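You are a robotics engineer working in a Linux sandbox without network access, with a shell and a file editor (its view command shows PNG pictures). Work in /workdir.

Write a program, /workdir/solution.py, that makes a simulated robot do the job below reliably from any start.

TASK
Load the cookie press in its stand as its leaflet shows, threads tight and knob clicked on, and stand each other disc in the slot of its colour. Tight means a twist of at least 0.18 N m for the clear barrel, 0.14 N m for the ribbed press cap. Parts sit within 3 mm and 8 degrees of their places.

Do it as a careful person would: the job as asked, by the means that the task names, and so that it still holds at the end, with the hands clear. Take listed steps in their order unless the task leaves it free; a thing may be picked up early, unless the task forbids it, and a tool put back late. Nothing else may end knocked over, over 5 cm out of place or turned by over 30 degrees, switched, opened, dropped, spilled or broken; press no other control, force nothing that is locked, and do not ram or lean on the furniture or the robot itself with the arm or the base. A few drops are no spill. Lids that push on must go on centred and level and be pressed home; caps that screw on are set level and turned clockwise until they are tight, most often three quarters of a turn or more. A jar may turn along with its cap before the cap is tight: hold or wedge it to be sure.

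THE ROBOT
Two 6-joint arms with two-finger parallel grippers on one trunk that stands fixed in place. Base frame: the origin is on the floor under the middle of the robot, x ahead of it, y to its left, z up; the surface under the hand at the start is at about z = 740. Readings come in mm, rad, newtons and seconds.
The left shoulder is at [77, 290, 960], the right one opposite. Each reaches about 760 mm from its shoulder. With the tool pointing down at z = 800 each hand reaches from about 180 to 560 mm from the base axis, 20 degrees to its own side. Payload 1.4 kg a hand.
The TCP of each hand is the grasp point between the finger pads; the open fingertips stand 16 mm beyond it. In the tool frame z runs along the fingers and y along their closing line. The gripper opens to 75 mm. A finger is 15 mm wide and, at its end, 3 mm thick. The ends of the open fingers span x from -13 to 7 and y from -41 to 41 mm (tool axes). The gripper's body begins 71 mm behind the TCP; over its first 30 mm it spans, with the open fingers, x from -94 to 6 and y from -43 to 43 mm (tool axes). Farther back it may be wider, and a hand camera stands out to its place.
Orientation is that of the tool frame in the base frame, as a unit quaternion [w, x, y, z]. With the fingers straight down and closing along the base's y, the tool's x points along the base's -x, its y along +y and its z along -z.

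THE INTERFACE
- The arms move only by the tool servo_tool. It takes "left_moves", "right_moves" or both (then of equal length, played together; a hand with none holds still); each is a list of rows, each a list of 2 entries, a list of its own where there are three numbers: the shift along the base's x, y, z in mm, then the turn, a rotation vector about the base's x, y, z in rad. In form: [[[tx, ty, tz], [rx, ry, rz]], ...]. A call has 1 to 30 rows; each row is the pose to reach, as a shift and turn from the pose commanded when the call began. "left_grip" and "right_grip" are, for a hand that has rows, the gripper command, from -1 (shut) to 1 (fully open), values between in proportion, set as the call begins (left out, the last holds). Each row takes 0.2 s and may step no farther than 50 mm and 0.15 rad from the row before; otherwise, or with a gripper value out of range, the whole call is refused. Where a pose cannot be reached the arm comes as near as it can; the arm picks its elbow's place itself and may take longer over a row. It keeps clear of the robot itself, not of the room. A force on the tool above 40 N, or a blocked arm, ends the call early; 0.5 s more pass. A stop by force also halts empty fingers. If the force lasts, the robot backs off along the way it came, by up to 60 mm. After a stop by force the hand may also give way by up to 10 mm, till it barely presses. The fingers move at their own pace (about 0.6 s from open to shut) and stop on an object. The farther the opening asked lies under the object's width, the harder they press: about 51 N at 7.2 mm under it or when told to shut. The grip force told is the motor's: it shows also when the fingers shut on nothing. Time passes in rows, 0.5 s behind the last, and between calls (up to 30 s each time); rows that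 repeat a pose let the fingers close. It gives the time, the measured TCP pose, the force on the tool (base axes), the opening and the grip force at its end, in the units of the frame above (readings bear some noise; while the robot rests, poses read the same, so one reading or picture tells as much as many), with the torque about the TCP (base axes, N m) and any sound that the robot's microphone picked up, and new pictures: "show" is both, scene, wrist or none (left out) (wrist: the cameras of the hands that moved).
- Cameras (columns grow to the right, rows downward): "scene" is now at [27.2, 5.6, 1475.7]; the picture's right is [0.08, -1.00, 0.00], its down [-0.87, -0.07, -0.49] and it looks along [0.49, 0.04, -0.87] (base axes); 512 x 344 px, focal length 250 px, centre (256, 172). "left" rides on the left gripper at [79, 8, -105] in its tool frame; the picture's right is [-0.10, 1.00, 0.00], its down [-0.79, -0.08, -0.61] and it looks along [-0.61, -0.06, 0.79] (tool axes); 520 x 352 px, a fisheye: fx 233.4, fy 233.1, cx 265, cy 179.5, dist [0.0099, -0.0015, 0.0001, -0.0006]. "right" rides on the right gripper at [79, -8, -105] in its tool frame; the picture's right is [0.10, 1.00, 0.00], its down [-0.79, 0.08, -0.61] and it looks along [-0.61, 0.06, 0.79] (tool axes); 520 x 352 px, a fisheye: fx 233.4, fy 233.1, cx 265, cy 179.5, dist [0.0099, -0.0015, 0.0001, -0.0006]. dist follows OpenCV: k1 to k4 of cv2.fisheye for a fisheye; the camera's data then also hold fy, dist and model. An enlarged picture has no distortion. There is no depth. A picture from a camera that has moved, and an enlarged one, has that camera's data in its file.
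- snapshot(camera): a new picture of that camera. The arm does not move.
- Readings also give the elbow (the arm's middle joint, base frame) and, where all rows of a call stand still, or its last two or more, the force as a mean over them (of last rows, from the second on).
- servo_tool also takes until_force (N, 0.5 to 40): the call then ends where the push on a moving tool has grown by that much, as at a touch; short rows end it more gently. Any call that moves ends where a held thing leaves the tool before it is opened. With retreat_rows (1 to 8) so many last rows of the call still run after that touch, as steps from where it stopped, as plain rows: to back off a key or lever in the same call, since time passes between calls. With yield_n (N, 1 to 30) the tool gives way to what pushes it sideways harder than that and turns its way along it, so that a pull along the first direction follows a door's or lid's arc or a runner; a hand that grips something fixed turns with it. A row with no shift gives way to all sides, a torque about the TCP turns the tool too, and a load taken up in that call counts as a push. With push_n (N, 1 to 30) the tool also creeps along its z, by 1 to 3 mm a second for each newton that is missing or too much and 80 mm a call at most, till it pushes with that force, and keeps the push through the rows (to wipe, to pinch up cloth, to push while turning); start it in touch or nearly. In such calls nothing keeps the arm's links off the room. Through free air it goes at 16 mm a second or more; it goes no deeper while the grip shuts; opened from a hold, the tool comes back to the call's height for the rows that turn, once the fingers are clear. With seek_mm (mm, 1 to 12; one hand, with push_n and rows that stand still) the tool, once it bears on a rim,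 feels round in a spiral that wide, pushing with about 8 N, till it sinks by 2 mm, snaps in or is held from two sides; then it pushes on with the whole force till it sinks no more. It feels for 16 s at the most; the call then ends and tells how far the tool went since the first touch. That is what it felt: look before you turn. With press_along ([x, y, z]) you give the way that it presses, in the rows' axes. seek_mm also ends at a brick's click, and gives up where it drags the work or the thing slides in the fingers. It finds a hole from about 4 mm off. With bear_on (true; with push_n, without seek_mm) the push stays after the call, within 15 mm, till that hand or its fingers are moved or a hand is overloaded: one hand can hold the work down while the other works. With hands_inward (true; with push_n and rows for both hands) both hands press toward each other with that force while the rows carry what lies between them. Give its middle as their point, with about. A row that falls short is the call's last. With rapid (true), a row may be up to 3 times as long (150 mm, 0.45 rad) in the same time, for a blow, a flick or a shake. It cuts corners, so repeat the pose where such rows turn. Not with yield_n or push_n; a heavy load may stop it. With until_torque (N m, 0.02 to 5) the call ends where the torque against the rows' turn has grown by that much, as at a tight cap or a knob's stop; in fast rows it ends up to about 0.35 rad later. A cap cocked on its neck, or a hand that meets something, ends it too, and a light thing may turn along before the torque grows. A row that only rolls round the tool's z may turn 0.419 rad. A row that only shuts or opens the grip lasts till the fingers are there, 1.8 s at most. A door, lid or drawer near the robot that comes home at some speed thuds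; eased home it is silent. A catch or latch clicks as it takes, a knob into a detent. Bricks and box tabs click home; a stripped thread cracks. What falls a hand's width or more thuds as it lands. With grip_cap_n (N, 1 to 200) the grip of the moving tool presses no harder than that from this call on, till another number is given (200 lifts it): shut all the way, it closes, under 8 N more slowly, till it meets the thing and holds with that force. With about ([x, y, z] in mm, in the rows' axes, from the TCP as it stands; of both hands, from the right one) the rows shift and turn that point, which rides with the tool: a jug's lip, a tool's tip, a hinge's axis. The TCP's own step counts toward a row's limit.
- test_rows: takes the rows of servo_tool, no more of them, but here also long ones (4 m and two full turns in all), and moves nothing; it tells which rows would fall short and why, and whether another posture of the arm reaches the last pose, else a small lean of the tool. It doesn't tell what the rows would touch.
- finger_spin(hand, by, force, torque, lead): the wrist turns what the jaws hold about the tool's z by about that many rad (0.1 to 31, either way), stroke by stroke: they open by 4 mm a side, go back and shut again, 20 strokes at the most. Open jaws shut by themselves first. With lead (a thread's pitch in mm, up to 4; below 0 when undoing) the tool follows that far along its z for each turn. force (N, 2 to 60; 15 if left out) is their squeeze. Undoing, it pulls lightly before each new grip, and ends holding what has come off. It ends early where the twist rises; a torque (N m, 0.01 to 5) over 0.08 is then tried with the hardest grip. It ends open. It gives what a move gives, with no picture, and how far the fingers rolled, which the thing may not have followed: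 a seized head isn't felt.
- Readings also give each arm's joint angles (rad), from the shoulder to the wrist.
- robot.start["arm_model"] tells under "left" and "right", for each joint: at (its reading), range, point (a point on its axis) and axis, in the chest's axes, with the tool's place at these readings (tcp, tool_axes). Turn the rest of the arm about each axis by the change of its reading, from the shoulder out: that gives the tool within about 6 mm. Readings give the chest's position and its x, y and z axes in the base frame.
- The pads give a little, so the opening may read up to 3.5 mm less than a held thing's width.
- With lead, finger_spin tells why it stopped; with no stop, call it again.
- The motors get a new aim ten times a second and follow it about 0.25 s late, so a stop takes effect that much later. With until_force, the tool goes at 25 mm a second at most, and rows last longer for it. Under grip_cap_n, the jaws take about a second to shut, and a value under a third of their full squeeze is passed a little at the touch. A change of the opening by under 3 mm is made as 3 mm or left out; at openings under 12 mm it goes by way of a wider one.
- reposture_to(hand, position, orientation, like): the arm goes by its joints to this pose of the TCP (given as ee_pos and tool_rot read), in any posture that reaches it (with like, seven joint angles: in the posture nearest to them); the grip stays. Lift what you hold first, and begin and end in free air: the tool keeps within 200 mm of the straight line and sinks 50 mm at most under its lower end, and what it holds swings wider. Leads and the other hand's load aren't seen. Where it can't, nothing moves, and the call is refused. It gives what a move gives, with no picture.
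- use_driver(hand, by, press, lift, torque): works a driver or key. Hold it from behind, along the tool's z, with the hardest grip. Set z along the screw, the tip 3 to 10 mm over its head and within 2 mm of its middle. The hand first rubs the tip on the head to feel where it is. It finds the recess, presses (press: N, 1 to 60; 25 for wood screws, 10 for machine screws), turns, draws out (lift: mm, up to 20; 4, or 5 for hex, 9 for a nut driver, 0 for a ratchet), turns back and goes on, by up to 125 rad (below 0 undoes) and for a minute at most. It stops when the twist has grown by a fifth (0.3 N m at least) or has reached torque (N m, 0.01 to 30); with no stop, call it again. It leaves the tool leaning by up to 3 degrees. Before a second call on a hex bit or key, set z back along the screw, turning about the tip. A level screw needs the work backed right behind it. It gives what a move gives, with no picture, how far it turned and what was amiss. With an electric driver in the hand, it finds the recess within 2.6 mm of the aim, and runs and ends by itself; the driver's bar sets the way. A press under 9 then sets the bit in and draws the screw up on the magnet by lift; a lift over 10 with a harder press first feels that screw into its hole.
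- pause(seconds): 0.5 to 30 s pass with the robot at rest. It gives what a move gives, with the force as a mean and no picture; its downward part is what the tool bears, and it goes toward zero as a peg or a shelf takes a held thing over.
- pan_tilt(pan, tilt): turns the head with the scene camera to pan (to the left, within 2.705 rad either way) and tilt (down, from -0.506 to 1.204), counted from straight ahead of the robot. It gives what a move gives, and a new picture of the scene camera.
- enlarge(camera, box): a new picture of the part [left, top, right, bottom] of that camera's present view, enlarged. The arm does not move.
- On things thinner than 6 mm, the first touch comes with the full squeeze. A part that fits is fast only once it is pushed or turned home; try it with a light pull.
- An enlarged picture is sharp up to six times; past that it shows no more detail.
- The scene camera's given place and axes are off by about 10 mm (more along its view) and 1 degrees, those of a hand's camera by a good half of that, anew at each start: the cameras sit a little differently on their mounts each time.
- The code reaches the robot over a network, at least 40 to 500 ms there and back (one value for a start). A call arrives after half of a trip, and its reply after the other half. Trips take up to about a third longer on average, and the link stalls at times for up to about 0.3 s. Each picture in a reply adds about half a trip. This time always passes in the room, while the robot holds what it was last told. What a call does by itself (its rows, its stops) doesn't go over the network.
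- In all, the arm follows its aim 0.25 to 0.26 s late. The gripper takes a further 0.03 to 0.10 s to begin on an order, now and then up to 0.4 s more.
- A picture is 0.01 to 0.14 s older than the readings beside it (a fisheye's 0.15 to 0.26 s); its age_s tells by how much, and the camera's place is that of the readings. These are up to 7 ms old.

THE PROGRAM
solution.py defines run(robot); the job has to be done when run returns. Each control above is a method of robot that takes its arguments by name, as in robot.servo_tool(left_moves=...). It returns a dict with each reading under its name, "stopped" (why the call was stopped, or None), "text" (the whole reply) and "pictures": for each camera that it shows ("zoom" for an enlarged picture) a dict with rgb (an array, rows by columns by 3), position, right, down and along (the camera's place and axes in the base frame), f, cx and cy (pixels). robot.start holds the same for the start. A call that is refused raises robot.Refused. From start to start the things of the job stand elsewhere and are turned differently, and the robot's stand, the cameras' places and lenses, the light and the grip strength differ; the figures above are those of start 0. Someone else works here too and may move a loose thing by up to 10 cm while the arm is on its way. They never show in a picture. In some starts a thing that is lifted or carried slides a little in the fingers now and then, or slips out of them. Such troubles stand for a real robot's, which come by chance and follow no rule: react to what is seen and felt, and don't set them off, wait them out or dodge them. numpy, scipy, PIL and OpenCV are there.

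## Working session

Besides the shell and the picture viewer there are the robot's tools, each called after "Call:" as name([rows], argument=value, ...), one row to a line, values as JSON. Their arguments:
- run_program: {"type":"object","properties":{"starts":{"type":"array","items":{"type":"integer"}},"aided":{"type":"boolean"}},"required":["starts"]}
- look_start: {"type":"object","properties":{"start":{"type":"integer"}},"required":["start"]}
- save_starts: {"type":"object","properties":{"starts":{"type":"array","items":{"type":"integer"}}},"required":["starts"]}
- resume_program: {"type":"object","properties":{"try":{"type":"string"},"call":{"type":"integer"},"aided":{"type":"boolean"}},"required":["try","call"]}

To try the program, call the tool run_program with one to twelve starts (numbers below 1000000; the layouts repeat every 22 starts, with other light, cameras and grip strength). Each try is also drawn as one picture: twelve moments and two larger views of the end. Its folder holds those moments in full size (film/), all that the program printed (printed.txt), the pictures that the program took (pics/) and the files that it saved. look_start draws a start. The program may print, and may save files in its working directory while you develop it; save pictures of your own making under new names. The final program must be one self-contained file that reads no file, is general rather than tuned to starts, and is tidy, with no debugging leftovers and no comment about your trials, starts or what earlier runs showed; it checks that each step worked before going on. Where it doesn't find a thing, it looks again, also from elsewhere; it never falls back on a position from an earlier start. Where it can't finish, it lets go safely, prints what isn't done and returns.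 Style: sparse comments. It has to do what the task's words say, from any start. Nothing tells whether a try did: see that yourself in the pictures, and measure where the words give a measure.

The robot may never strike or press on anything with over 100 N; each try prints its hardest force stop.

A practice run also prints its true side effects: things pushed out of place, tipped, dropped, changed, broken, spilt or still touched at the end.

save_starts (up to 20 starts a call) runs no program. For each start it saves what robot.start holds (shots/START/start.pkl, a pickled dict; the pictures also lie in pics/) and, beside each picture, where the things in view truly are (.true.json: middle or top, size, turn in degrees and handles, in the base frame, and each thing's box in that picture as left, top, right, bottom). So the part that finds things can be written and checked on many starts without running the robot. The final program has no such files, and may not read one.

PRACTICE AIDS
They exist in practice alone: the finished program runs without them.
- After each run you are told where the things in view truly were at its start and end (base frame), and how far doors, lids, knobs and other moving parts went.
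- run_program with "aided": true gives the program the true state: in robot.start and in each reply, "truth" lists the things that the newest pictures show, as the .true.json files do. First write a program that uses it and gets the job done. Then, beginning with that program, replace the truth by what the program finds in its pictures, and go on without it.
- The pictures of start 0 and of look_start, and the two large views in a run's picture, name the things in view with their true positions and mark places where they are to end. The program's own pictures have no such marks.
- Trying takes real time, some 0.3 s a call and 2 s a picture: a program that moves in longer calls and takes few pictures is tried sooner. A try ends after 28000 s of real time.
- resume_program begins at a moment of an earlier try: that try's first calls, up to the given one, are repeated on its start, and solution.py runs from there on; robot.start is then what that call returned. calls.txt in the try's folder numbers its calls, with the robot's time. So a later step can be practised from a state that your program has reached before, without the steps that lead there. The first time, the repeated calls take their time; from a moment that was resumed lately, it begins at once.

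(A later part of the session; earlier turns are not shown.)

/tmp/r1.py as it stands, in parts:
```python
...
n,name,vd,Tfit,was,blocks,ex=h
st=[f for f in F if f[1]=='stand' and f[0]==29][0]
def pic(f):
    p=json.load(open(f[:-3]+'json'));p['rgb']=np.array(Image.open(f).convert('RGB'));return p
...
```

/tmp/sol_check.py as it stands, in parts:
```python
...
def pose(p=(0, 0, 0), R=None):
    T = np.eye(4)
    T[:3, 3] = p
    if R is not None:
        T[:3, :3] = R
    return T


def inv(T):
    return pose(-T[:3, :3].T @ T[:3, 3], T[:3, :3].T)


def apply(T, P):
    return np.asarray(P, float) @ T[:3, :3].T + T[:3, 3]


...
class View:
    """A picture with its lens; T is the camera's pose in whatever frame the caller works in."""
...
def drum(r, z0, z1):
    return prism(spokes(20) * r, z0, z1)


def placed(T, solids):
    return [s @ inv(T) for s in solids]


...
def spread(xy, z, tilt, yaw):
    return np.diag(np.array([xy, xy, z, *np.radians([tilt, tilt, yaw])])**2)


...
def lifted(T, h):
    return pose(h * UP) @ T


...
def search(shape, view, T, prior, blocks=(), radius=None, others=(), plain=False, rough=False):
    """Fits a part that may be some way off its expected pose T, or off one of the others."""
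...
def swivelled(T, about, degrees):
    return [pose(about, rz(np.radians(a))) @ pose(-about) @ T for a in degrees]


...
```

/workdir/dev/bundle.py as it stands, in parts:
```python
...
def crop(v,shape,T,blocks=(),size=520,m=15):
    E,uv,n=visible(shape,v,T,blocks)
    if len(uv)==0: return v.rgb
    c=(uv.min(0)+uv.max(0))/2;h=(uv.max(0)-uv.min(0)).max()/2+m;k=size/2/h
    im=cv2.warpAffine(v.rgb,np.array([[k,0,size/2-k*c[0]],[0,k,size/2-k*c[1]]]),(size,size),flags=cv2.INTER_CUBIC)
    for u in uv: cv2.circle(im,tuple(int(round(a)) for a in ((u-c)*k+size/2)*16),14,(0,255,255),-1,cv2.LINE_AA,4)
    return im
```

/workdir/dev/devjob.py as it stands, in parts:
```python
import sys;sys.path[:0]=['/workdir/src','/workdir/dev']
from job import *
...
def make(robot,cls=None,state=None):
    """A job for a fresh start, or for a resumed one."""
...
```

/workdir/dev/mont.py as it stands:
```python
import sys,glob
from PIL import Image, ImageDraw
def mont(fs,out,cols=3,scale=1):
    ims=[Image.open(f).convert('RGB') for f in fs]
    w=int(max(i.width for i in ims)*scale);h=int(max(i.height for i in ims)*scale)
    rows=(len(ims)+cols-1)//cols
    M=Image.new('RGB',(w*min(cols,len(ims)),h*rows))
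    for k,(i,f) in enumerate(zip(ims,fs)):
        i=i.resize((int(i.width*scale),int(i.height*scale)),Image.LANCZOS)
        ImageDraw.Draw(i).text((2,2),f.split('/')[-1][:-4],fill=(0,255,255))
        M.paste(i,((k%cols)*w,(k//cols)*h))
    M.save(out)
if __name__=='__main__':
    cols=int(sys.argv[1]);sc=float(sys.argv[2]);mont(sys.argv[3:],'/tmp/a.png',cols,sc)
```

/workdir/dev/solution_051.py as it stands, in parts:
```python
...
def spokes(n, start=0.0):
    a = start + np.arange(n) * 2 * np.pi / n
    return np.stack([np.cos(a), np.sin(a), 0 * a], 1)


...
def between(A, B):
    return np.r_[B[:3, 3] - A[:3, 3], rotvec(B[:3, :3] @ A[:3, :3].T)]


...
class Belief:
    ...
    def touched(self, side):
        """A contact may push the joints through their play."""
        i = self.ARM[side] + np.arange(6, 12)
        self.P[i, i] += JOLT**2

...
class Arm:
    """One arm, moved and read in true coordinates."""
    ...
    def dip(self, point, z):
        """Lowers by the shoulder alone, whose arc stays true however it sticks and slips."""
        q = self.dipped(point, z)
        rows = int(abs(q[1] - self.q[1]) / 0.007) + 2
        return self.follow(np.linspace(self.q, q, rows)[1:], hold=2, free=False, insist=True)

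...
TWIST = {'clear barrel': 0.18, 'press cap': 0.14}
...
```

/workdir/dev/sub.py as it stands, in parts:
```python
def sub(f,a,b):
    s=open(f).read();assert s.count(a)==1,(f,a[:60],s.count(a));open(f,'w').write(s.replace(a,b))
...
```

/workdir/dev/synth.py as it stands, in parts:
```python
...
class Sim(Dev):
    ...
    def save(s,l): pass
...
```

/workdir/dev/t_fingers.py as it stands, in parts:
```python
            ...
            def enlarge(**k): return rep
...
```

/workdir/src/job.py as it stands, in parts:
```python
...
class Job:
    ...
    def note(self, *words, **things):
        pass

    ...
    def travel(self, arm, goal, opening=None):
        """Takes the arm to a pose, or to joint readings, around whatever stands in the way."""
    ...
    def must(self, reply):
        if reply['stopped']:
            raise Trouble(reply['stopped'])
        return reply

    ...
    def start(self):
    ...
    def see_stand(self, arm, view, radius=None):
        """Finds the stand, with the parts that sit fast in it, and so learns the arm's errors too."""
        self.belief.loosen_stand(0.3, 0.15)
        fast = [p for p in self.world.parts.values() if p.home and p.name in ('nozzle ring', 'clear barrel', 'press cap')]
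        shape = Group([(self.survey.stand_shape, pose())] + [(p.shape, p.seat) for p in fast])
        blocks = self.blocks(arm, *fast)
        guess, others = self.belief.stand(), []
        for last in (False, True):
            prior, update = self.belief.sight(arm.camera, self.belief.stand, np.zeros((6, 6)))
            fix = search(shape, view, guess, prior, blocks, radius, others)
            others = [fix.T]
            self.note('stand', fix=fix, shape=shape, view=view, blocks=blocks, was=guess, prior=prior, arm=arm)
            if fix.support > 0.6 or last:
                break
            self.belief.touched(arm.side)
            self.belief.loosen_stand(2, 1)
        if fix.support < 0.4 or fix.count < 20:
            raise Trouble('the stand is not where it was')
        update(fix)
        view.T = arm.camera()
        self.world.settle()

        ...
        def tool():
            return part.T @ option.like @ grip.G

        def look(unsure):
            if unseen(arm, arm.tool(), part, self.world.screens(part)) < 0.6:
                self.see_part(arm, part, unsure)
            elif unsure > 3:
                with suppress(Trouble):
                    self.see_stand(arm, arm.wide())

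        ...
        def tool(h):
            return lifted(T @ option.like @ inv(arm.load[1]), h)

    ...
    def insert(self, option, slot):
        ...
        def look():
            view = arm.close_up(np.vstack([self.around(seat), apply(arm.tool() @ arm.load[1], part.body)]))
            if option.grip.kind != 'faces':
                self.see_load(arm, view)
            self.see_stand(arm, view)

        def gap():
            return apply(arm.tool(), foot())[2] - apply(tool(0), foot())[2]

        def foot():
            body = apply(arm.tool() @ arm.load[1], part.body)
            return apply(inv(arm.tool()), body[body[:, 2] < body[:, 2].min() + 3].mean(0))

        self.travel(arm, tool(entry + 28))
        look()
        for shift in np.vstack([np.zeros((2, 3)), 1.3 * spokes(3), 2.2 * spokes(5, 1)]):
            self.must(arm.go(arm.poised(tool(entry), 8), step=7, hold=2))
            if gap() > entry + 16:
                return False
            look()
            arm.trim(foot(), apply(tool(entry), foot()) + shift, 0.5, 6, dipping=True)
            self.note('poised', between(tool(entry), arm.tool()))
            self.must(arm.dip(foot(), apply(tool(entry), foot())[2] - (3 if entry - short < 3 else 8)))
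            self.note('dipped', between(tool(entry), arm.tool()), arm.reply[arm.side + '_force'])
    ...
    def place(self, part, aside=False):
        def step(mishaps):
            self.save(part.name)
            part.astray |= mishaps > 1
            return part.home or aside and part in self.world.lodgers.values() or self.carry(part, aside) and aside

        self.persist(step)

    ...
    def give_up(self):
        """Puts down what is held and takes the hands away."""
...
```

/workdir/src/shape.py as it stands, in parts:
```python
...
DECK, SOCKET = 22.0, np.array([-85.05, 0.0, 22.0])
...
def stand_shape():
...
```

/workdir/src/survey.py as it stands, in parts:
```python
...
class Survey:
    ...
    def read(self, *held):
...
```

View /tmp/a.png

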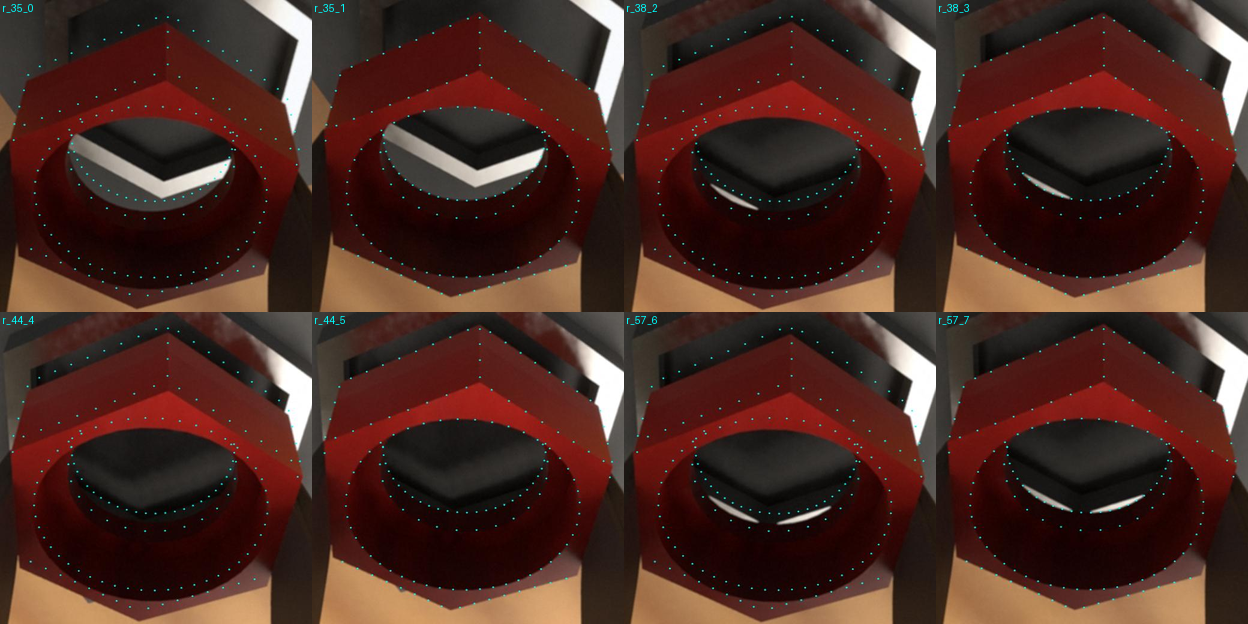

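```bash
cd /workdir && . dev/env; cat > /tmp/r2.py <<'E'
exec(open('/tmp/r1.py').read().split('ims=[]')[0])
S=stand_shape();cam=st[2]['T'];ringT=cam@inv(vd['T'])@was;stand=st[3]
bl=placed(cam@inv(vd['T']),blocks)
ims=[]
ks=[int(os.path.basename(f)[:3]) for f in sorted(glob.glob('runs/052_start314/pics/*_zoom.png'))]
for k in [k for k in ks if 30<k<125 or 148<k<230 or 262<k<290]:
    f=f'runs/052_start314/pics/{k:03d}_zoom.png';p=pic(f);view=View(p,cam);T=ringT
    free=search(shape,view,T,spread(3,3,3,5),bl,plain=True,others=swivelled(T,T[:3,3],(-6,6)))
    b=bl+placed(free.T,[drum(31,0,21)])
    sock=apply(stand,SOCKET)
    fx=search(S,view,stand,spread(8,8,1.5,5),b,25,swivelled(stand,sock,(-5,5))+[lifted(stand,-20)])
    rel=inv(fx.T@pose(SOCKET))@free.T
    print(k,'ring',round(free.support,2),'stand',round(fx.support,2),fx.count,'rel',rel[:3,3].round(1),'tilt',np.degrees(rel[:2,2]).round(1),'yaw %.1f'%((np.degrees(np.arctan2(rel[1,0],rel[0,0]))+30)%60-30), 'cam',p['position'],'%.1f'%np.degrees(np.arctan2(p['right'][1],p['right'][0])))
    fn=f'/tmp/r_{k}.jpg';Image.fromarray(crop(view,S,fx.T,b)).save(fn);ims.append(fn)
os.system('python3 dev/mont.py 4 0.6 '+' '.join(ims[:8]))
E
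python3 /tmp/r2.py
```

```text
35 ring 0.82 stand 0.92 68 rel [  2.    6.3  34.7] tilt [ 0.3 -0.1] yaw -0.3 cam [414.1, -150.3, 916.2] 153.1
38 ring 0.87 stand 0.95 62 rel [-1.4  3.5 17.2] tilt [ 0.2 -0.2] yaw 0.1 cam [410.7, -145.3, 897.6] 153.8
44 ring 0.89 stand 0.9 54 rel [-1.6  1.  13.2] tilt [-0.4 -0.1] yaw -0.0 cam [409.2, -147.1, 893.8] 153.5
57 ring 0.78 stand 0.91 60 rel [-2.7  2.3 17.4] tilt [-0.  -0.5] yaw -0.0 cam [409.0, -145.0, 897.5] 153.8
66 ring 0.9 stand 0.97 61 rel [-0.5  1.6 16.6] tilt [ 0.5 -0.5] yaw -0.0 cam [408.0, -146.5, 895.9] 153.7
75 ring 0.86 stand 0.89 59 rel [-2.6  2.7 16.2] tilt [-0.3 -0.3] yaw 0.0 cam [410.5, -146.3, 895.9] 153.5
85 ring 0.9 stand 0.95 57 rel [-0.9  2.  13. ] tilt [-0.3 -0.5] yaw -0.0 cam [408.2, -145.8, 893.2] 153.7
94 ring 0.88 stand 0.95 59 rel [-2.3  2.3 13.9] tilt [-0.1 -0.3] yaw 0.1 cam [409.4, -146.7, 893.5] 153.5
106 ring 0.9 stand 0.92 57 rel [-1.9  1.4 15.3] tilt [-0.1 -0.3] yaw -0.1 cam [408.8, -147.5, 894.5] 153.4
114 ring 0.87 stand 0.95 62 rel [-2.1  3.2 15.9] tilt [ 0.3 -0.7] yaw 0.0 cam [410.1, -146.8, 895.4] 153.5
123 ring 0.88 stand 0.93 54 rel [-0.4  0.5 12.7] tilt [-0.7 -0.3] yaw -0.1 cam [407.3, -145.9, 892.8] 153.8
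153 ring 0.82 stand 0.96 64 rel [ 0.5 -0.3 32.5] tilt [-0.1  0. ] yaw 0.0 cam [407.5, -147.6, 913.7] 153.2
156 ring 0.89 stand 0.97 58 rel [  0.1   1.3  15.6] tilt [-0.2 -0.3] yaw 0.1 cam [408.0, -147.9, 895.5] 153.2
164 ring 0.79 stand 0.89 57 rel [-1.8  2.6 18. ] tilt [-0.3 -0.2] yaw 0.1 cam [407.7, -146.1, 897.3] 153.3
172 ring 0.87 stand 0.92 60 rel [-2.6  3.1 15.6] tilt [-0.3 -0.3] yaw -0.2 cam [408.6, -144.0, 895.4] 153.3
179 ring 0.88 stand 0.86 54 rel [-1.3  2.9 15.2] tilt [-0.6 -0.2] yaw -0.0 cam [408.0, -146.2, 893.9] 153.4
188 ring 0.86 stand 0.91 58 rel [-1.5  2.6 16.2] tilt [-0.5 -0.1] yaw -0.0 cam [408.4, -146.4, 895.3] 153.3
193 ring 0.9 stand 0.92 57 rel [-0.8  2.2 15.5] tilt [-0.6 -0.2] yaw -0.3 cam [407.8, -145.8, 894.8] 153.3
203 ring 0.84 stand 0.83 54 rel [-2.   2.4 16.2] tilt [-0.8 -0.1] yaw -0.0 cam [408.2, -147.2, 895.1] 153.2
214 ring 0.93 stand 0.93 55 rel [-0.4  1.9 12.1] tilt [-0.6 -0.1] yaw -0.3 cam [407.7, -146.2, 891.7] 153.3
220 ring 0.8 stand 0.87 58 rel [-3.   3.3 17.1] tilt [-0.5 -0.2] yaw 0.1 cam [408.6, -146.5, 896.1] 153.2
229 ring 0.88 stand 0.9 57 rel [-2.4  1.5 13.8] tilt [-0.6 -0.2] yaw 0.2 cam [408.1, -146.4, 893.2] 153.4
264 ring 0.18 stand 0.14 3 rel [ 7.2 -6.4 14.4] tilt [ 0.7 -0.4] yaw 5.6 cam [246.7, -85.5, 893.2] 127.8
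272 ring 0.84 stand 0.94 67 rel [-0.2  0.6 36.5] tilt [ 0.2 -0.1] yaw 0.1 cam [408.8, -147.1, 918.1] 153.2
274 ring 0.88 stand 0.89 58 rel [-1.3  1.9 15.5] tilt [-0.3 -0.1] yaw -0.1 cam [409.4, -146.1, 895.9] 153.2
283 ring 0.24 stand 0.82 49 rel [ 3.4 -1.2 30.5] tilt [ 2.3 -1. ] yaw 0.3 cam [409.1, -145.4, 915.8] 153.3
286 ring 0.13 stand 0.17 8 rel [  2.    1.   13.5] tilt [ 0.7 -0.3] yaw 4.2 cam [246.6, 272.9, 865.0] 56.3
289 ring 0.22 stand 0.21 4 rel [ 9.3 -2.2  9.9] tilt [ 0.8  2.4] yaw 4.1 cam [253.1, 274.2, 837.6] 56.5
```

View /tmp/a.png

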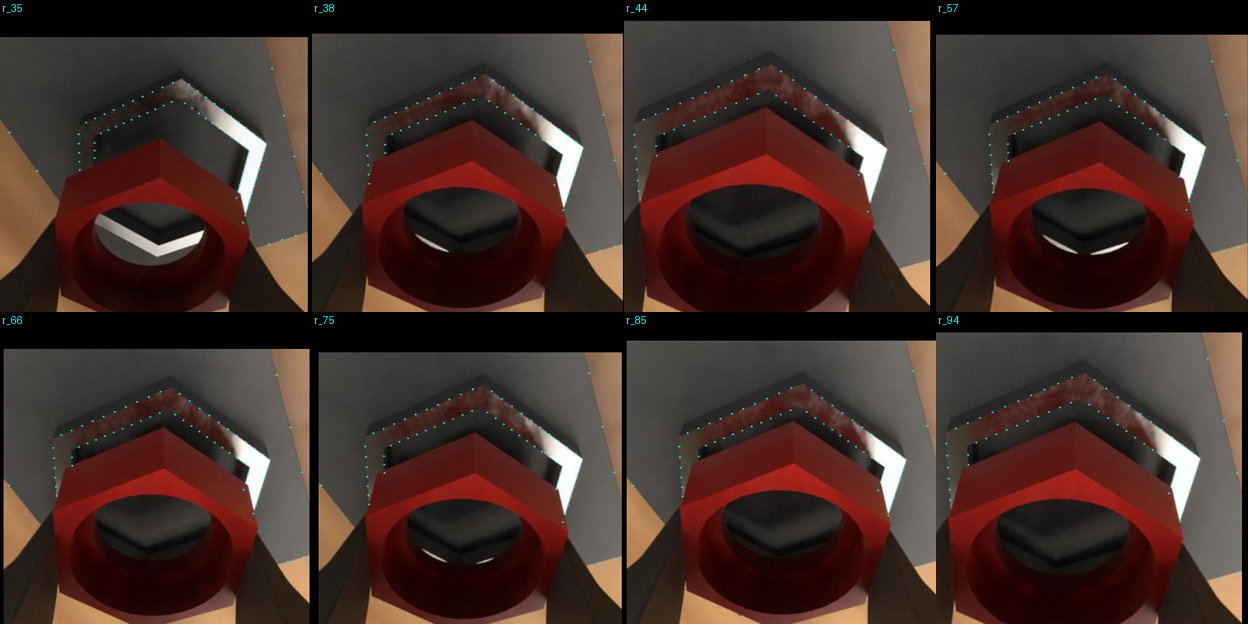

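```bash
cd /workdir && . dev/env; awk '$1>=44 && $1<=125' runs/050_start243/notes.txt | grep -E "poised|dipped|TROUBLE|plan|slid|gripped" | cut -c1-130; echo; cat > /tmp/d1.py <<'E'
import glob,re,numpy as np,collections
rows=collections.defaultdict(list)
for f in sorted(glob.glob('runs/04[3-9]_*/notes.txt')+glob.glob('runs/050_*/notes.txt')):
    L=open(f).read().split('\n');part=None
    for i,l in enumerate(L):
        m=re.search(r'plan (.*?) (left|right)',l)
        if m: part=m.group(1)
        m=re.search(r'dipped \[(\S+) (\S+) (\S+)\|.*\] \[(.*)\]',l)
        if m:
            ok=any(w in L[i+1] for w in (' down ','held','stand')) if part=='tree disc' else ' down ' in L[i+1]
            rows['spare' if 'disc' in part and part!='tree disc' else part].append((*map(float,m.groups()[:3]),float(m.group(4).split(',')[2]),ok,f[5:17]))
for p,r in rows.items():
    z=np.array([x[2] for x in r]);ok=np.array([x[4] for x in r]);F=np.array([x[3] for x in r])
    print(p,len(r),'fails',(~ok).sum(),'z ok pct',np.percentile(z[ok],[5,50,95]).round(1),'F ok',np.percentile(F[ok],[5,50,95]).round(1))
    if (~ok).any(): print('   fail z',np.percentile(z[~ok],[5,25,50,75,95]).round(1),'F',np.percentile(F[~ok],[5,25,50,75,95]).round(1),collections.Counter(x[5] for x in r if not x[4]).most_common(5))
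E
python3 /tmp/d1.py
```

```text
 48    95 gripped 56.00 26.30 [0.5 -0.5 0.5|0.1 0.2 0.1]
 51    98 slid 0 34 84
 54   103 poised [2.1 -0.2 6.9|-0.2 -0.7 -0.2]
 55   104 dipped [1.1 -1.8 -0.4|-0.2 -0.6 -0.3] [-3.1, 1.5, 3.2]
 59   109 poised [2.0 -0.0 6.4|-0.1 -0.7 -0.0]
 60   111 dipped [-0.8 0.4 -1.6|-0.1 0.3 0.1] [-4.1, -0.1, 3.5]
 69   120 poised [3.1 -0.3 7.3|-0.0 -1.3 -0.1]
 70   122 dipped [1.4 0.8 -0.9|0.3 -0.6 0.1] [-5.1, 0.2, 3.3]
 75   127 poised [0.9 0.8 5.4|-0.1 -0.3 0.1]
 76   129 dipped [-0.8 1.2 -1.2|-0.1 0.2 0.2] [-1.6, -0.1, 4.0]
 80   134 poised [1.9 -2.0 8.7|0.1 -0.8 -0.2]
 81   136 dipped [0.8 -1.9 -0.1|0.3 -0.6 -0.4] [-2.6, 1.0, 5.7]
 85   140 poised [3.7 1.3 8.9|-0.3 -1.2 0.2]
 86   142 dipped [4.5 1.9 0.0|-0.2 -1.0 0.2] [-6.2, 0.1, 3.5]
 95   151 poised [0.4 1.9 5.2|0.1 -0.0 0.1]
 96   153 dipped [-1.2 1.9 -0.9|0.1 0.4 0.1] [0.0, -0.8, 3.2]
101   159 poised [0.1 -1.1 5.8|0.0 -0.2 0.1]
102   161 dipped [-0.4 -1.0 -0.3|0.1 -0.0 0.1] [-1.7, 0.4, 1.8]
109   168 poised [2.7 -3.0 8.5|0.1 -1.0 -0.3]
110   170 dipped [-0.1 -2.9 -0.5|0.1 -0.1 -0.4] [-3.5, 0.5, 4.4]
114   174 poised [4.7 -1.2 9.3|-0.5 -1.5 0.1]
115   176 dipped [3.7 0.4 -0.4|-0.4 -1.1 0.3] [-1.1, 0.2, 3.3]
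117   179 plan nozzle ring left above 52 1.12 1.23 None [[0.0, 420.0], [0.0, 0.0], [1.0, 740.0]]
124   189 TROUBLE the nozzle ring does not go in

nozzle ring 100 fails 38 z ok pct [-7.9 -6.  -3.6] F ok [1. 2. 3.]
   fail z [-1.8 -1.5 -1.  -0.5 -0.3] F [1.8 3.  3.3 4.  4.9] [('049_start238', 10), ('050_start243', 10), ('047_start163', 3), ('048_start230', 2), ('050_start245', 2)]
tree disc 63 fails 7 z ok pct [-0.4  1.1  3. ] F ok [1.8 2.9 4.4]
   fail z [-0.1  0.2  1.   1.1  1.5] F [1.8 2.7 3.3 3.6 4.9] [('044_start140', 1), ('047_start165', 1), ('047_start167', 1), ('049_start233', 1), ('050_start247', 1)]
spare 202 fails 8 z ok pct [-10.1  -7.2  -2.9] F ok [0.3 1.7 3. ]
   fail z [-2.  -1.8 -1.6 -1.4 -1.2] F [2.  2.3 2.6 3.1 4.3] [('048_start221', 2), ('044_start142', 1), ('048_start228', 1), ('049_start233', 1), ('049_start234', 1)]
clear barrel 101 fails 53 z ok pct [-7.2 -6.4 -4.3] F ok [-0.3  1.5  2.9]
   fail z [-2.5 -0.4  0.7  1.8  3.1] F [1.8 2.7 3.4 4.7 5.5] [('047_start160', 20), ('049_start238', 10), ('047_start161', 8), ('044_start140', 3), ('049_start240', 3)]
dough log 43 fails 0 z ok pct [-14.1  -9.3  -5.3] F ok [-1.7  0.4  1.7]
piston 42 fails 1 z ok pct [-11.3  -8.4  -5.7] F ok [-1.6  0.7  1.9]
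   fail z [-0.9 -0.9 -0.9 -0.9 -0.9] F [3.2 3.2 3.2 3.2 3.2] [('048_start228', 1)]
press cap 41 fails 0 z ok pct [-11.6  -9.3  -6.3] F ok [-0.7  0.7  2.1]
palm knob 69 fails 31 z ok pct [-9.9 -8.9 -5.1] F ok [-0.5  0.6  1.8]
   fail z [-0.4 -0.1  0.1  0.4  0.8] F [1.1 1.8 2.3 3.3 4.4] [('048_start222', 6), ('048_start230', 4), ('049_start236', 4), ('049_start253', 4), ('050_start248', 3)]
```

```bash
cd /workdir && . dev/env; sed -n 24,66p runs/052_start314/calls.txt | awk '{printf "%s %s %s; ",$1,$2,substr($4,1,5)}'; cat > solution.py <<'E'
def run(robot):
    s=robot.start
    print(s['text'][:900])
    r=robot.enlarge(camera='right',box=[125,40,405,320])
    print([(x['centre'],x.get('yaw'),x.get('tilt')) for x in r['truth'] if 'ring' in x['name'] or 'stand' in x['name']])
    for k in range(3):
        r=robot.servo_tool(right_moves=[[[0,0,-2],[0,0,0]]]*3,show='wrist')
        print(r['right_ee_pos'],r['right_force'],[(x['centre'],x.get('yaw'),x.get('tilt')) for x in r['truth'] if 'ring' in x['name']])
E
```

```text
24 43.5 servo; 25 44.4 servo; 26 46.2 servo; 27 47.5 servo; 28 49.3 servo; 29 49.4 enlar; 30 51.6 servo; 31 51.7 enlar; 32 53.3 servo; 33 55.5 servo; 34 56.6 servo; 35 58.2 servo; 36 58.3 enlar; 37 60.0 servo; 38 60.9 servo; 39 61.9 servo; 40 62.9 servo; 41 63.8 servo; 42 64.8 servo; 43 65.7 servo; 44 67.5 servo; 45 68.6 servo; 46 70.2 servo; 47 70.2 enlar; 48 72.0 servo; 49 72.9 servo; 50 73.9 servo; 51 75.6 servo; 52 76.8 servo; 53 78.4 servo; 54 78.4 enlar; 55 80.1 servo; 56 81.0 servo; 57 82.1 servo; 58 83.1 servo; 59 84.8 servo; 60 86.1 servo; 61 87.7 servo; 62 87.7 enlar; 63 89.5 servo; 64 90.4 servo; 65 91.4 servo; 66 92.5 servo; 
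```

Call:
resume_program(try="052_start314", call=44, aided=true)

```text
start 314: the program ran to its end; ended at 72 s after 4 calls; force stops 0; side effects: cp ring is still touched; picture: runs/054_start314/film.png
truly, at the start (base frame, mm): slate press stand middle [448.0, -150.0, 755.0], turned -93.0 degrees; nozzle ring middle [324.0, -14.0, 750.0], turned 34.0 degrees; tree disc middle [350.0, 206.0, 759.0], turned -116.0 degrees; chilled dough log middle [320.0, -195.0, 765.0], turned -165.0 degrees; press piston middle [341.0, -303.0, 779.0], turned -100.0 degrees; star disc middle [581.0, -178.0, 769.0], turned 7.0 degrees; heart disc middle [572.0, -106.0, 769.0], turned 7.0 degrees; fish disc middle [586.0, -214.0, 769.0], turned 7.0 degrees; shell disc middle [577.0, -142.0, 769.0], turned 7.0 degrees; clear barrel middle [472.0, 122.0, 764.0], turned 169.0 degrees; ribbed press cap middle [477.0, -403.0, 748.0], turned -170.0 degrees; black palm knob middle [616.0, -412.0, 754.0], turned 51.0 degrees; disc rest middle [350.0, 206.0, 749.0], turned 64.0 degrees; dough coaster middle [375.0, -435.0, 742.0], turned 90.0 degrees; white disc holder middle [579.0, -160.0, 749.0], turned -83.0 degrees; purple lead middle [365.0, 320.0, 742.0]
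truly, at the end (base frame, mm): slate press stand middle [448.0, -150.0, 755.0], turned -93.0 degrees; nozzle ring middle [451.0, -66.0, 780.0], turned 27.0 degrees; tree disc middle [350.0, 206.0, 759.0], turned -116.0 degrees; chilled dough log middle [320.0, -195.0, 765.0], turned -165.0 degrees; press piston middle [341.0, -303.0, 779.0], turned -100.0 degrees; star disc middle [581.0, -178.0, 769.0], turned 7.0 degrees; heart disc middle [572.0, -106.0, 769.0], turned 7.0 degrees; fish disc middle [586.0, -214.0, 769.0], turned 7.0 degrees; shell disc middle [577.0, -142.0, 769.0], turned 7.0 degrees; clear barrel middle [472.0, 122.0, 764.0], turned 169.0 degrees; ribbed press cap middle [477.0, -403.0, 748.0], turned -170.0 degrees; black palm knob middle [616.0, -412.0, 754.0], turned 51.0 degrees; white disc holder middle [579.0, -160.0, 749.0], turned -83.0 degrees; cookie press leaflet middle [744.0, -102.0, 873.0], turned -89.0 degrees; disc rest middle [350.0, 206.0, 749.0], turned 64.0 degrees; purple round plug middle [463.0, 294.0, 746.0], turned -90.0 degrees
time_s: 67.5
left_ee_pos: [120.6, 461.2, 1020.7]
left_tool_rot: [0.027, -0.567, 0.823, 0.018]
left_force: [1.7, 2.1, 0.5]
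left_mean force: [1.0, 1.54, 0.74]
left_wrist_torque: [0.07, 0.04, 0.02]
left_width: 75.0
left_grasp_force: 0.1
left_joint angles: [-1.21, -0.257, 0.0, 1.876, 1.457, 1.571, -0.003]
left_elbow: [43.1, 255.9, 1215.1]
right_ee_pos: [450.2, -63.9, 795.4]
right_tool_rot: [0.064, -0.484, 0.872, 0.033]
right_force: [-2.2, -0.7, 2.6]
right_mean force: [-2.35, -1.08, 2.89]
right_wrist_torque: [-0.1, 0.0, 0.01]
right_width: 56.1
right_grasp_force: 20.7
right_joint angles: [0.564, 0.895, 0.0, 1.26, 0.853, 1.513, -0.445]
right_elbow: [250.8, -179.1, 1125.1]
right joints allow a turn about the tool's z of: [2.618, -1.571]
chest position: [0.0, 0.2, 959.9]
chest axes: [[1.0, 0.0, 0.0], [0.0, 1.0, 0.0], [0.0, 0.0, 1.0]]
head pan, tilt: [-0.002, 1.031]
[([448.0, -150.0, 755.0], -93.0, 0), ([451.0, -66.0, 780.0], 27.0, 0)]
[450.2, -63.9, 795.2] [-2.9, -1.5, 3.2] [([451.0, -66.0, 780.0], 27.0, 0)]
[450.2, -63.9, 795.0] [-4.4, -2.6, 4.3] [([451.0, -66.0, 780.0], 27.0, 0)]
[450.1, -63.7, 794.9] [-4.4, -3.7, 5.2] [([451.0, -66.0, 780.0], 27.0, 0)]
```

```bash
cd /workdir && . dev/env; cp dev/solution_051.py solution.py; cp -r src /tmp/src_051; cat >> /tmp/d1.py <<'E'
for p in ('nozzle ring','clear barrel','palm knob'):
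    r=rows[p];d=np.array([np.hypot(x[0],x[1]) for x in r]);ok=np.array([x[4] for x in r])
    print(p,[(f'{a}-{b}',int(ok[(d>=a)&(d<b)].sum()),int(((d>=a)&(d<b)).sum())) for a,b in zip((0,.5,.8,1.1,1.5,2),(.5,.8,1.1,1.5,2,9))])
E
python3 /tmp/d1.py | tail -3; sed -n 1,22p src/plan.py; grep -n "class Part" -A32 src/world.py | head -60; grep -n "def make_parts" -A32 src/world.py
```

```text
nozzle ring [('0-0.5', 34, 38), ('0.5-0.8', 20, 22), ('0.8-1.1', 7, 12), ('1.1-1.5', 0, 9), ('1.5-2', 1, 3), ('2-9', 0, 16)]
clear barrel [('0-0.5', 6, 7), ('0.5-0.8', 10, 12), ('0.8-1.1', 11, 19), ('1.1-1.5', 13, 19), ('1.5-2', 6, 12), ('2-9', 2, 32)]
palm knob [('0-0.5', 6, 6), ('0.5-0.8', 8, 8), ('0.8-1.1', 4, 5), ('1.1-1.5', 8, 8), ('1.5-2', 5, 7), ('2-9', 7, 35)]
from survey import *

# for each part of the press: the height of its seat above the deck, and how far above that it first meets a rim
STACK = {'nozzle ring': (0.0, 8.0), 'tree disc': (6.5, 14.5), 'clear barrel': (9.5, 11.5), 'dough log': (9.5, 95.0),
         'piston': (59.5, 45.0), 'press cap': (93.5, 33.0), 'palm knob': (126.5, 11.0)}
# parts that are let go above their seat, as the fingers can't follow them in
SHORT = {'tree disc': 14.6, 'dough log': 58.5}
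TWIST = {'clear barrel': 0.18, 'press cap': 0.14}
FASTENED = (*TWIST, 'palm knob')
PITCH = 3.0
TIPS = box((-6, 5), (-20, 20), (15.6,))


def seat_of(world, part, slot=None):
    """A part's place in the stand's frame, and how far above it the part first meets a rim."""
    if part.name in HUES:
        return standing(SLOTS[world.slots[part.name] if slot is None else slot], 32), 14.0
    height, entry = STACK[part.name]
    return pose(SOCKET + height * UP), entry


def rise_over(part, T, tool):
66:class Part:
67-    """rests gives the height of the part's middle for each lean, in degrees, at which it can rest."""
68-
69-    def __init__(self, name, shape, cover, rests, force, turns=24, either_way=False):
70-        self.name, self.shape, self.rests, self.force, self.either_way = name, shape, rests, force, either_way
71-        self.radius, _, self.height = np.max(cover, axis=0)
72-        self.points = np.vstack([shell(*c) for c in cover])
73-        self.body = np.vstack([spokes(12) * r * 1.02 + z * UP for r, *ends in cover for z in ends])
74-        self.planes = solid(self.body)
75-        self.cover = [drum(r + 1, a, b) for r, a, b in cover]
76-        self.flip = pose(self.height * UP, rx(np.pi))
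77-        self.likes = [pose(R=rz(2 * np.pi * k / turns)) for k in range(turns)]
78-        if either_way:
79-            self.likes += [S @ self.flip for S in self.likes]
80-        self.T = self.seat = self.slot = None
81-        self.grips, self.rivals, self.doubt, self.hunts = [], [], 0.12, 0
82-        self.home = self.sent = self.astray = self.cocked = self.examined = self.ends_known = self.disowned = False
83-
84-    def centre(self, T=None):
85-        return apply(self.T if T is None else T, self.height / 2 * UP)
86-
87-    def doubtful(self):
88-        """Whether this is the barrel lying on its side, with its top not yet told from its foot."""
89-        return self.name == 'clear barrel' and self.T is not None and abs(self.T[2, 2]) < 0.5 and not self.ends_known
90-
91-    def found_at(self, T):
92-        same = self.T is not None and T is not None and np.linalg.norm(self.centre() - self.centre(T)) < 15
93-        self.ends_known &= same and abs(T[:3, 2] @ self.T[:3, 2]) > 0.9
94-        self.T = T @ self.flip if self.ends_known and T[:3, 2] @ self.T[:3, 2] < 0 else T
95-        self.examined = False
96-
97-    def resting(self, lean, yaw=0):
98-        T = pose(R=rz(np.radians(yaw)) @ ry(np.radians(lean))) @ pose(-self.height / 2 * UP)
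105:def make_parts():
106-    def any_side(width, low, high, middle):
107-        return from_above(width, low, high) + from_above(width, low, high, STEEP, risk=2.5) + from_side(width, middle, ACROSS)
108-
109-    ring = Part('nozzle ring', ring_shape(), [(32, 0, 21)], {0: 10.5, 90: 28.3, 180: 10.5}, 25, 6)
110-    ring.grips = from_above(56.5, 10.5, 21, yaw=30) + from_above(65, 10.5, 21, (44, 48, 52, -38, -46), risk=4)
111-    ring.grips += from_side(65, 10.5, ACROSS)
112-    tree = Part('tree disc', disc_shape(GREEN), [(24, 0, 3)], {0: 1.5}, 12, either_way=True)
113-    tree.grips = from_above(48, 0.3, 3)
114-    barrel = Part('clear barrel', barrel_shape(), [(24, 0, 95)], {0: 47.5, 90: 24}, 40)
115-    barrel.grips = from_above(48, 74, 95) + from_side(48, 66, (-62, -54, -46, 46, 54, 62), (-1, 0, 8), 0)
116-    barrel.grips += from_side(48, 50, ACROSS)
117-    dough = Part('dough log', dough_shape(), [(19.5, 0, 50)], {0: 25, 90: 19.5}, 4, either_way=True)
118-    dough.grips = any_side(39, 38, 47, 25)
119-    piston = Part('piston', piston_shape(), [(20, 0, 7), (6, 7, 67), (4, 67, 78)], {0: 39, 103: 12.7}, 25)
120-    piston.grips = from_above(12, 53, 67) + from_side(12, 55, (-62, -54, 54, 60, 66)) + from_side(12, 40, ACROSS)
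121-    cap = Part('press cap', cap_shape(), [(29, 0, 17)], {0: 8.5, 90: 29, 180: 8.5}, 40)
122-    cap.grips = any_side(58, 3, 15, 8)
123-    knob = Part('palm knob', knob_shape(), [(11.6, 0, 14), (19, 14, 24), (9, 24, 28)], {0: 14, 63: 16.8, 90: 19, 180: 14}, 40)
124-    knob.grips = any_side(38, 12.5, 23.4, 18.5)
125-    for part, grips in ((ring, ring.grips), (barrel, barrel.grips), (cap, cap.grips), (knob, any_side(38, 3.5, 14, 9.5))):
126-        part.grips = part.grips + [g.moved(part.flip) for g in grips if abs(g.tilt) < 70]
127-    spares = [Part(name, disc_shape(colour), [(24, 0, 3)], {0: 1.5, 90: 24}, 15, 48, True) for name, colour in SPARES.items()]
128-    for spare in spares:
129-        spare.grips = [by_faces(13)] + from_side(48, 1.5, (-90, -75, -60, -52, -45, -38, 38, 45, 52, 60, 75), risk=0.7)
130-        spare.grips += from_above(48, 0.3, 3, (0, 16, 32, 38, 44), risk=1.5)
131-    return {p.name: p for p in (ring, tree, barrel, dough, piston, cap, knob, *spares)}
132-
133-
134-def box(x, y, z):
135-    return np.array([(a, b, c) for a in x for b in y for c in z], float)
136-
137-
```

```bash
cd /workdir && . dev/env; python3 - <<'E'
from sub import sub
sub('src/job.py',"""            self.belief.touched(arm.side)
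            if entry - short < 3 or gap() < entry - (3.6 if part.name in TWIST else 2.2):
                break
""","""            if part.name == 'nozzle ring':
                slide_in(apply(tool(entry), foot()) + shift)
            self.belief.touched(arm.side)
            if entry - short < 3 or entered():
                break
""")
sub('src/job.py',"""        self.travel(arm, tool(entry + 28))
        look()
""","""        def entered():
            return gap() < entry - (3.6 if part.name in TWIST else 2.2)

        def slide_in(goal):
            for _ in range(3):
                if not entered():
                    arm.trim(foot(), goal, 0.25, 1)
                    self.must(arm.dip(foot(), goal[2] - 8))
                    self.note('slid in', between(tool(entry), arm.tool()), arm.reply[arm.side + '_force'])

        self.travel(arm, tool(entry + 28))
        look()
""")
E
cat > dev/sol_ring.py <<'E'
import sys;sys.path[:0]=['/workdir/src','/workdir/dev']
from devjob import *
def run(robot):
    j,resumed=make(robot);rng=np.random.default_rng(int(os.getcwd().split('start')[-1]))
    for a in j.arms:
        def trim(point,goal,within,tries,dipping=False,a=a):
            if dipping and a.load: goal=goal+1.7*spokes(1,rng.uniform(0,7))[0]
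            return Arm.trim(a,point,goal,within,tries,dipping)
        a.trim=trim
    try:
        if not resumed: j.start()
        j.save=lambda l:None
        j.place(j.world.parts['nozzle ring'])
        j.note('DONE')
    except Exception as e:
        j.note('CRASH',repr(e));print(traceback.format_exc()[-600:] if not isinstance(e,Trouble) else e);j.give_up()
E
cp dev/sol_ring.py solution.py
```

```text
(no output)
```

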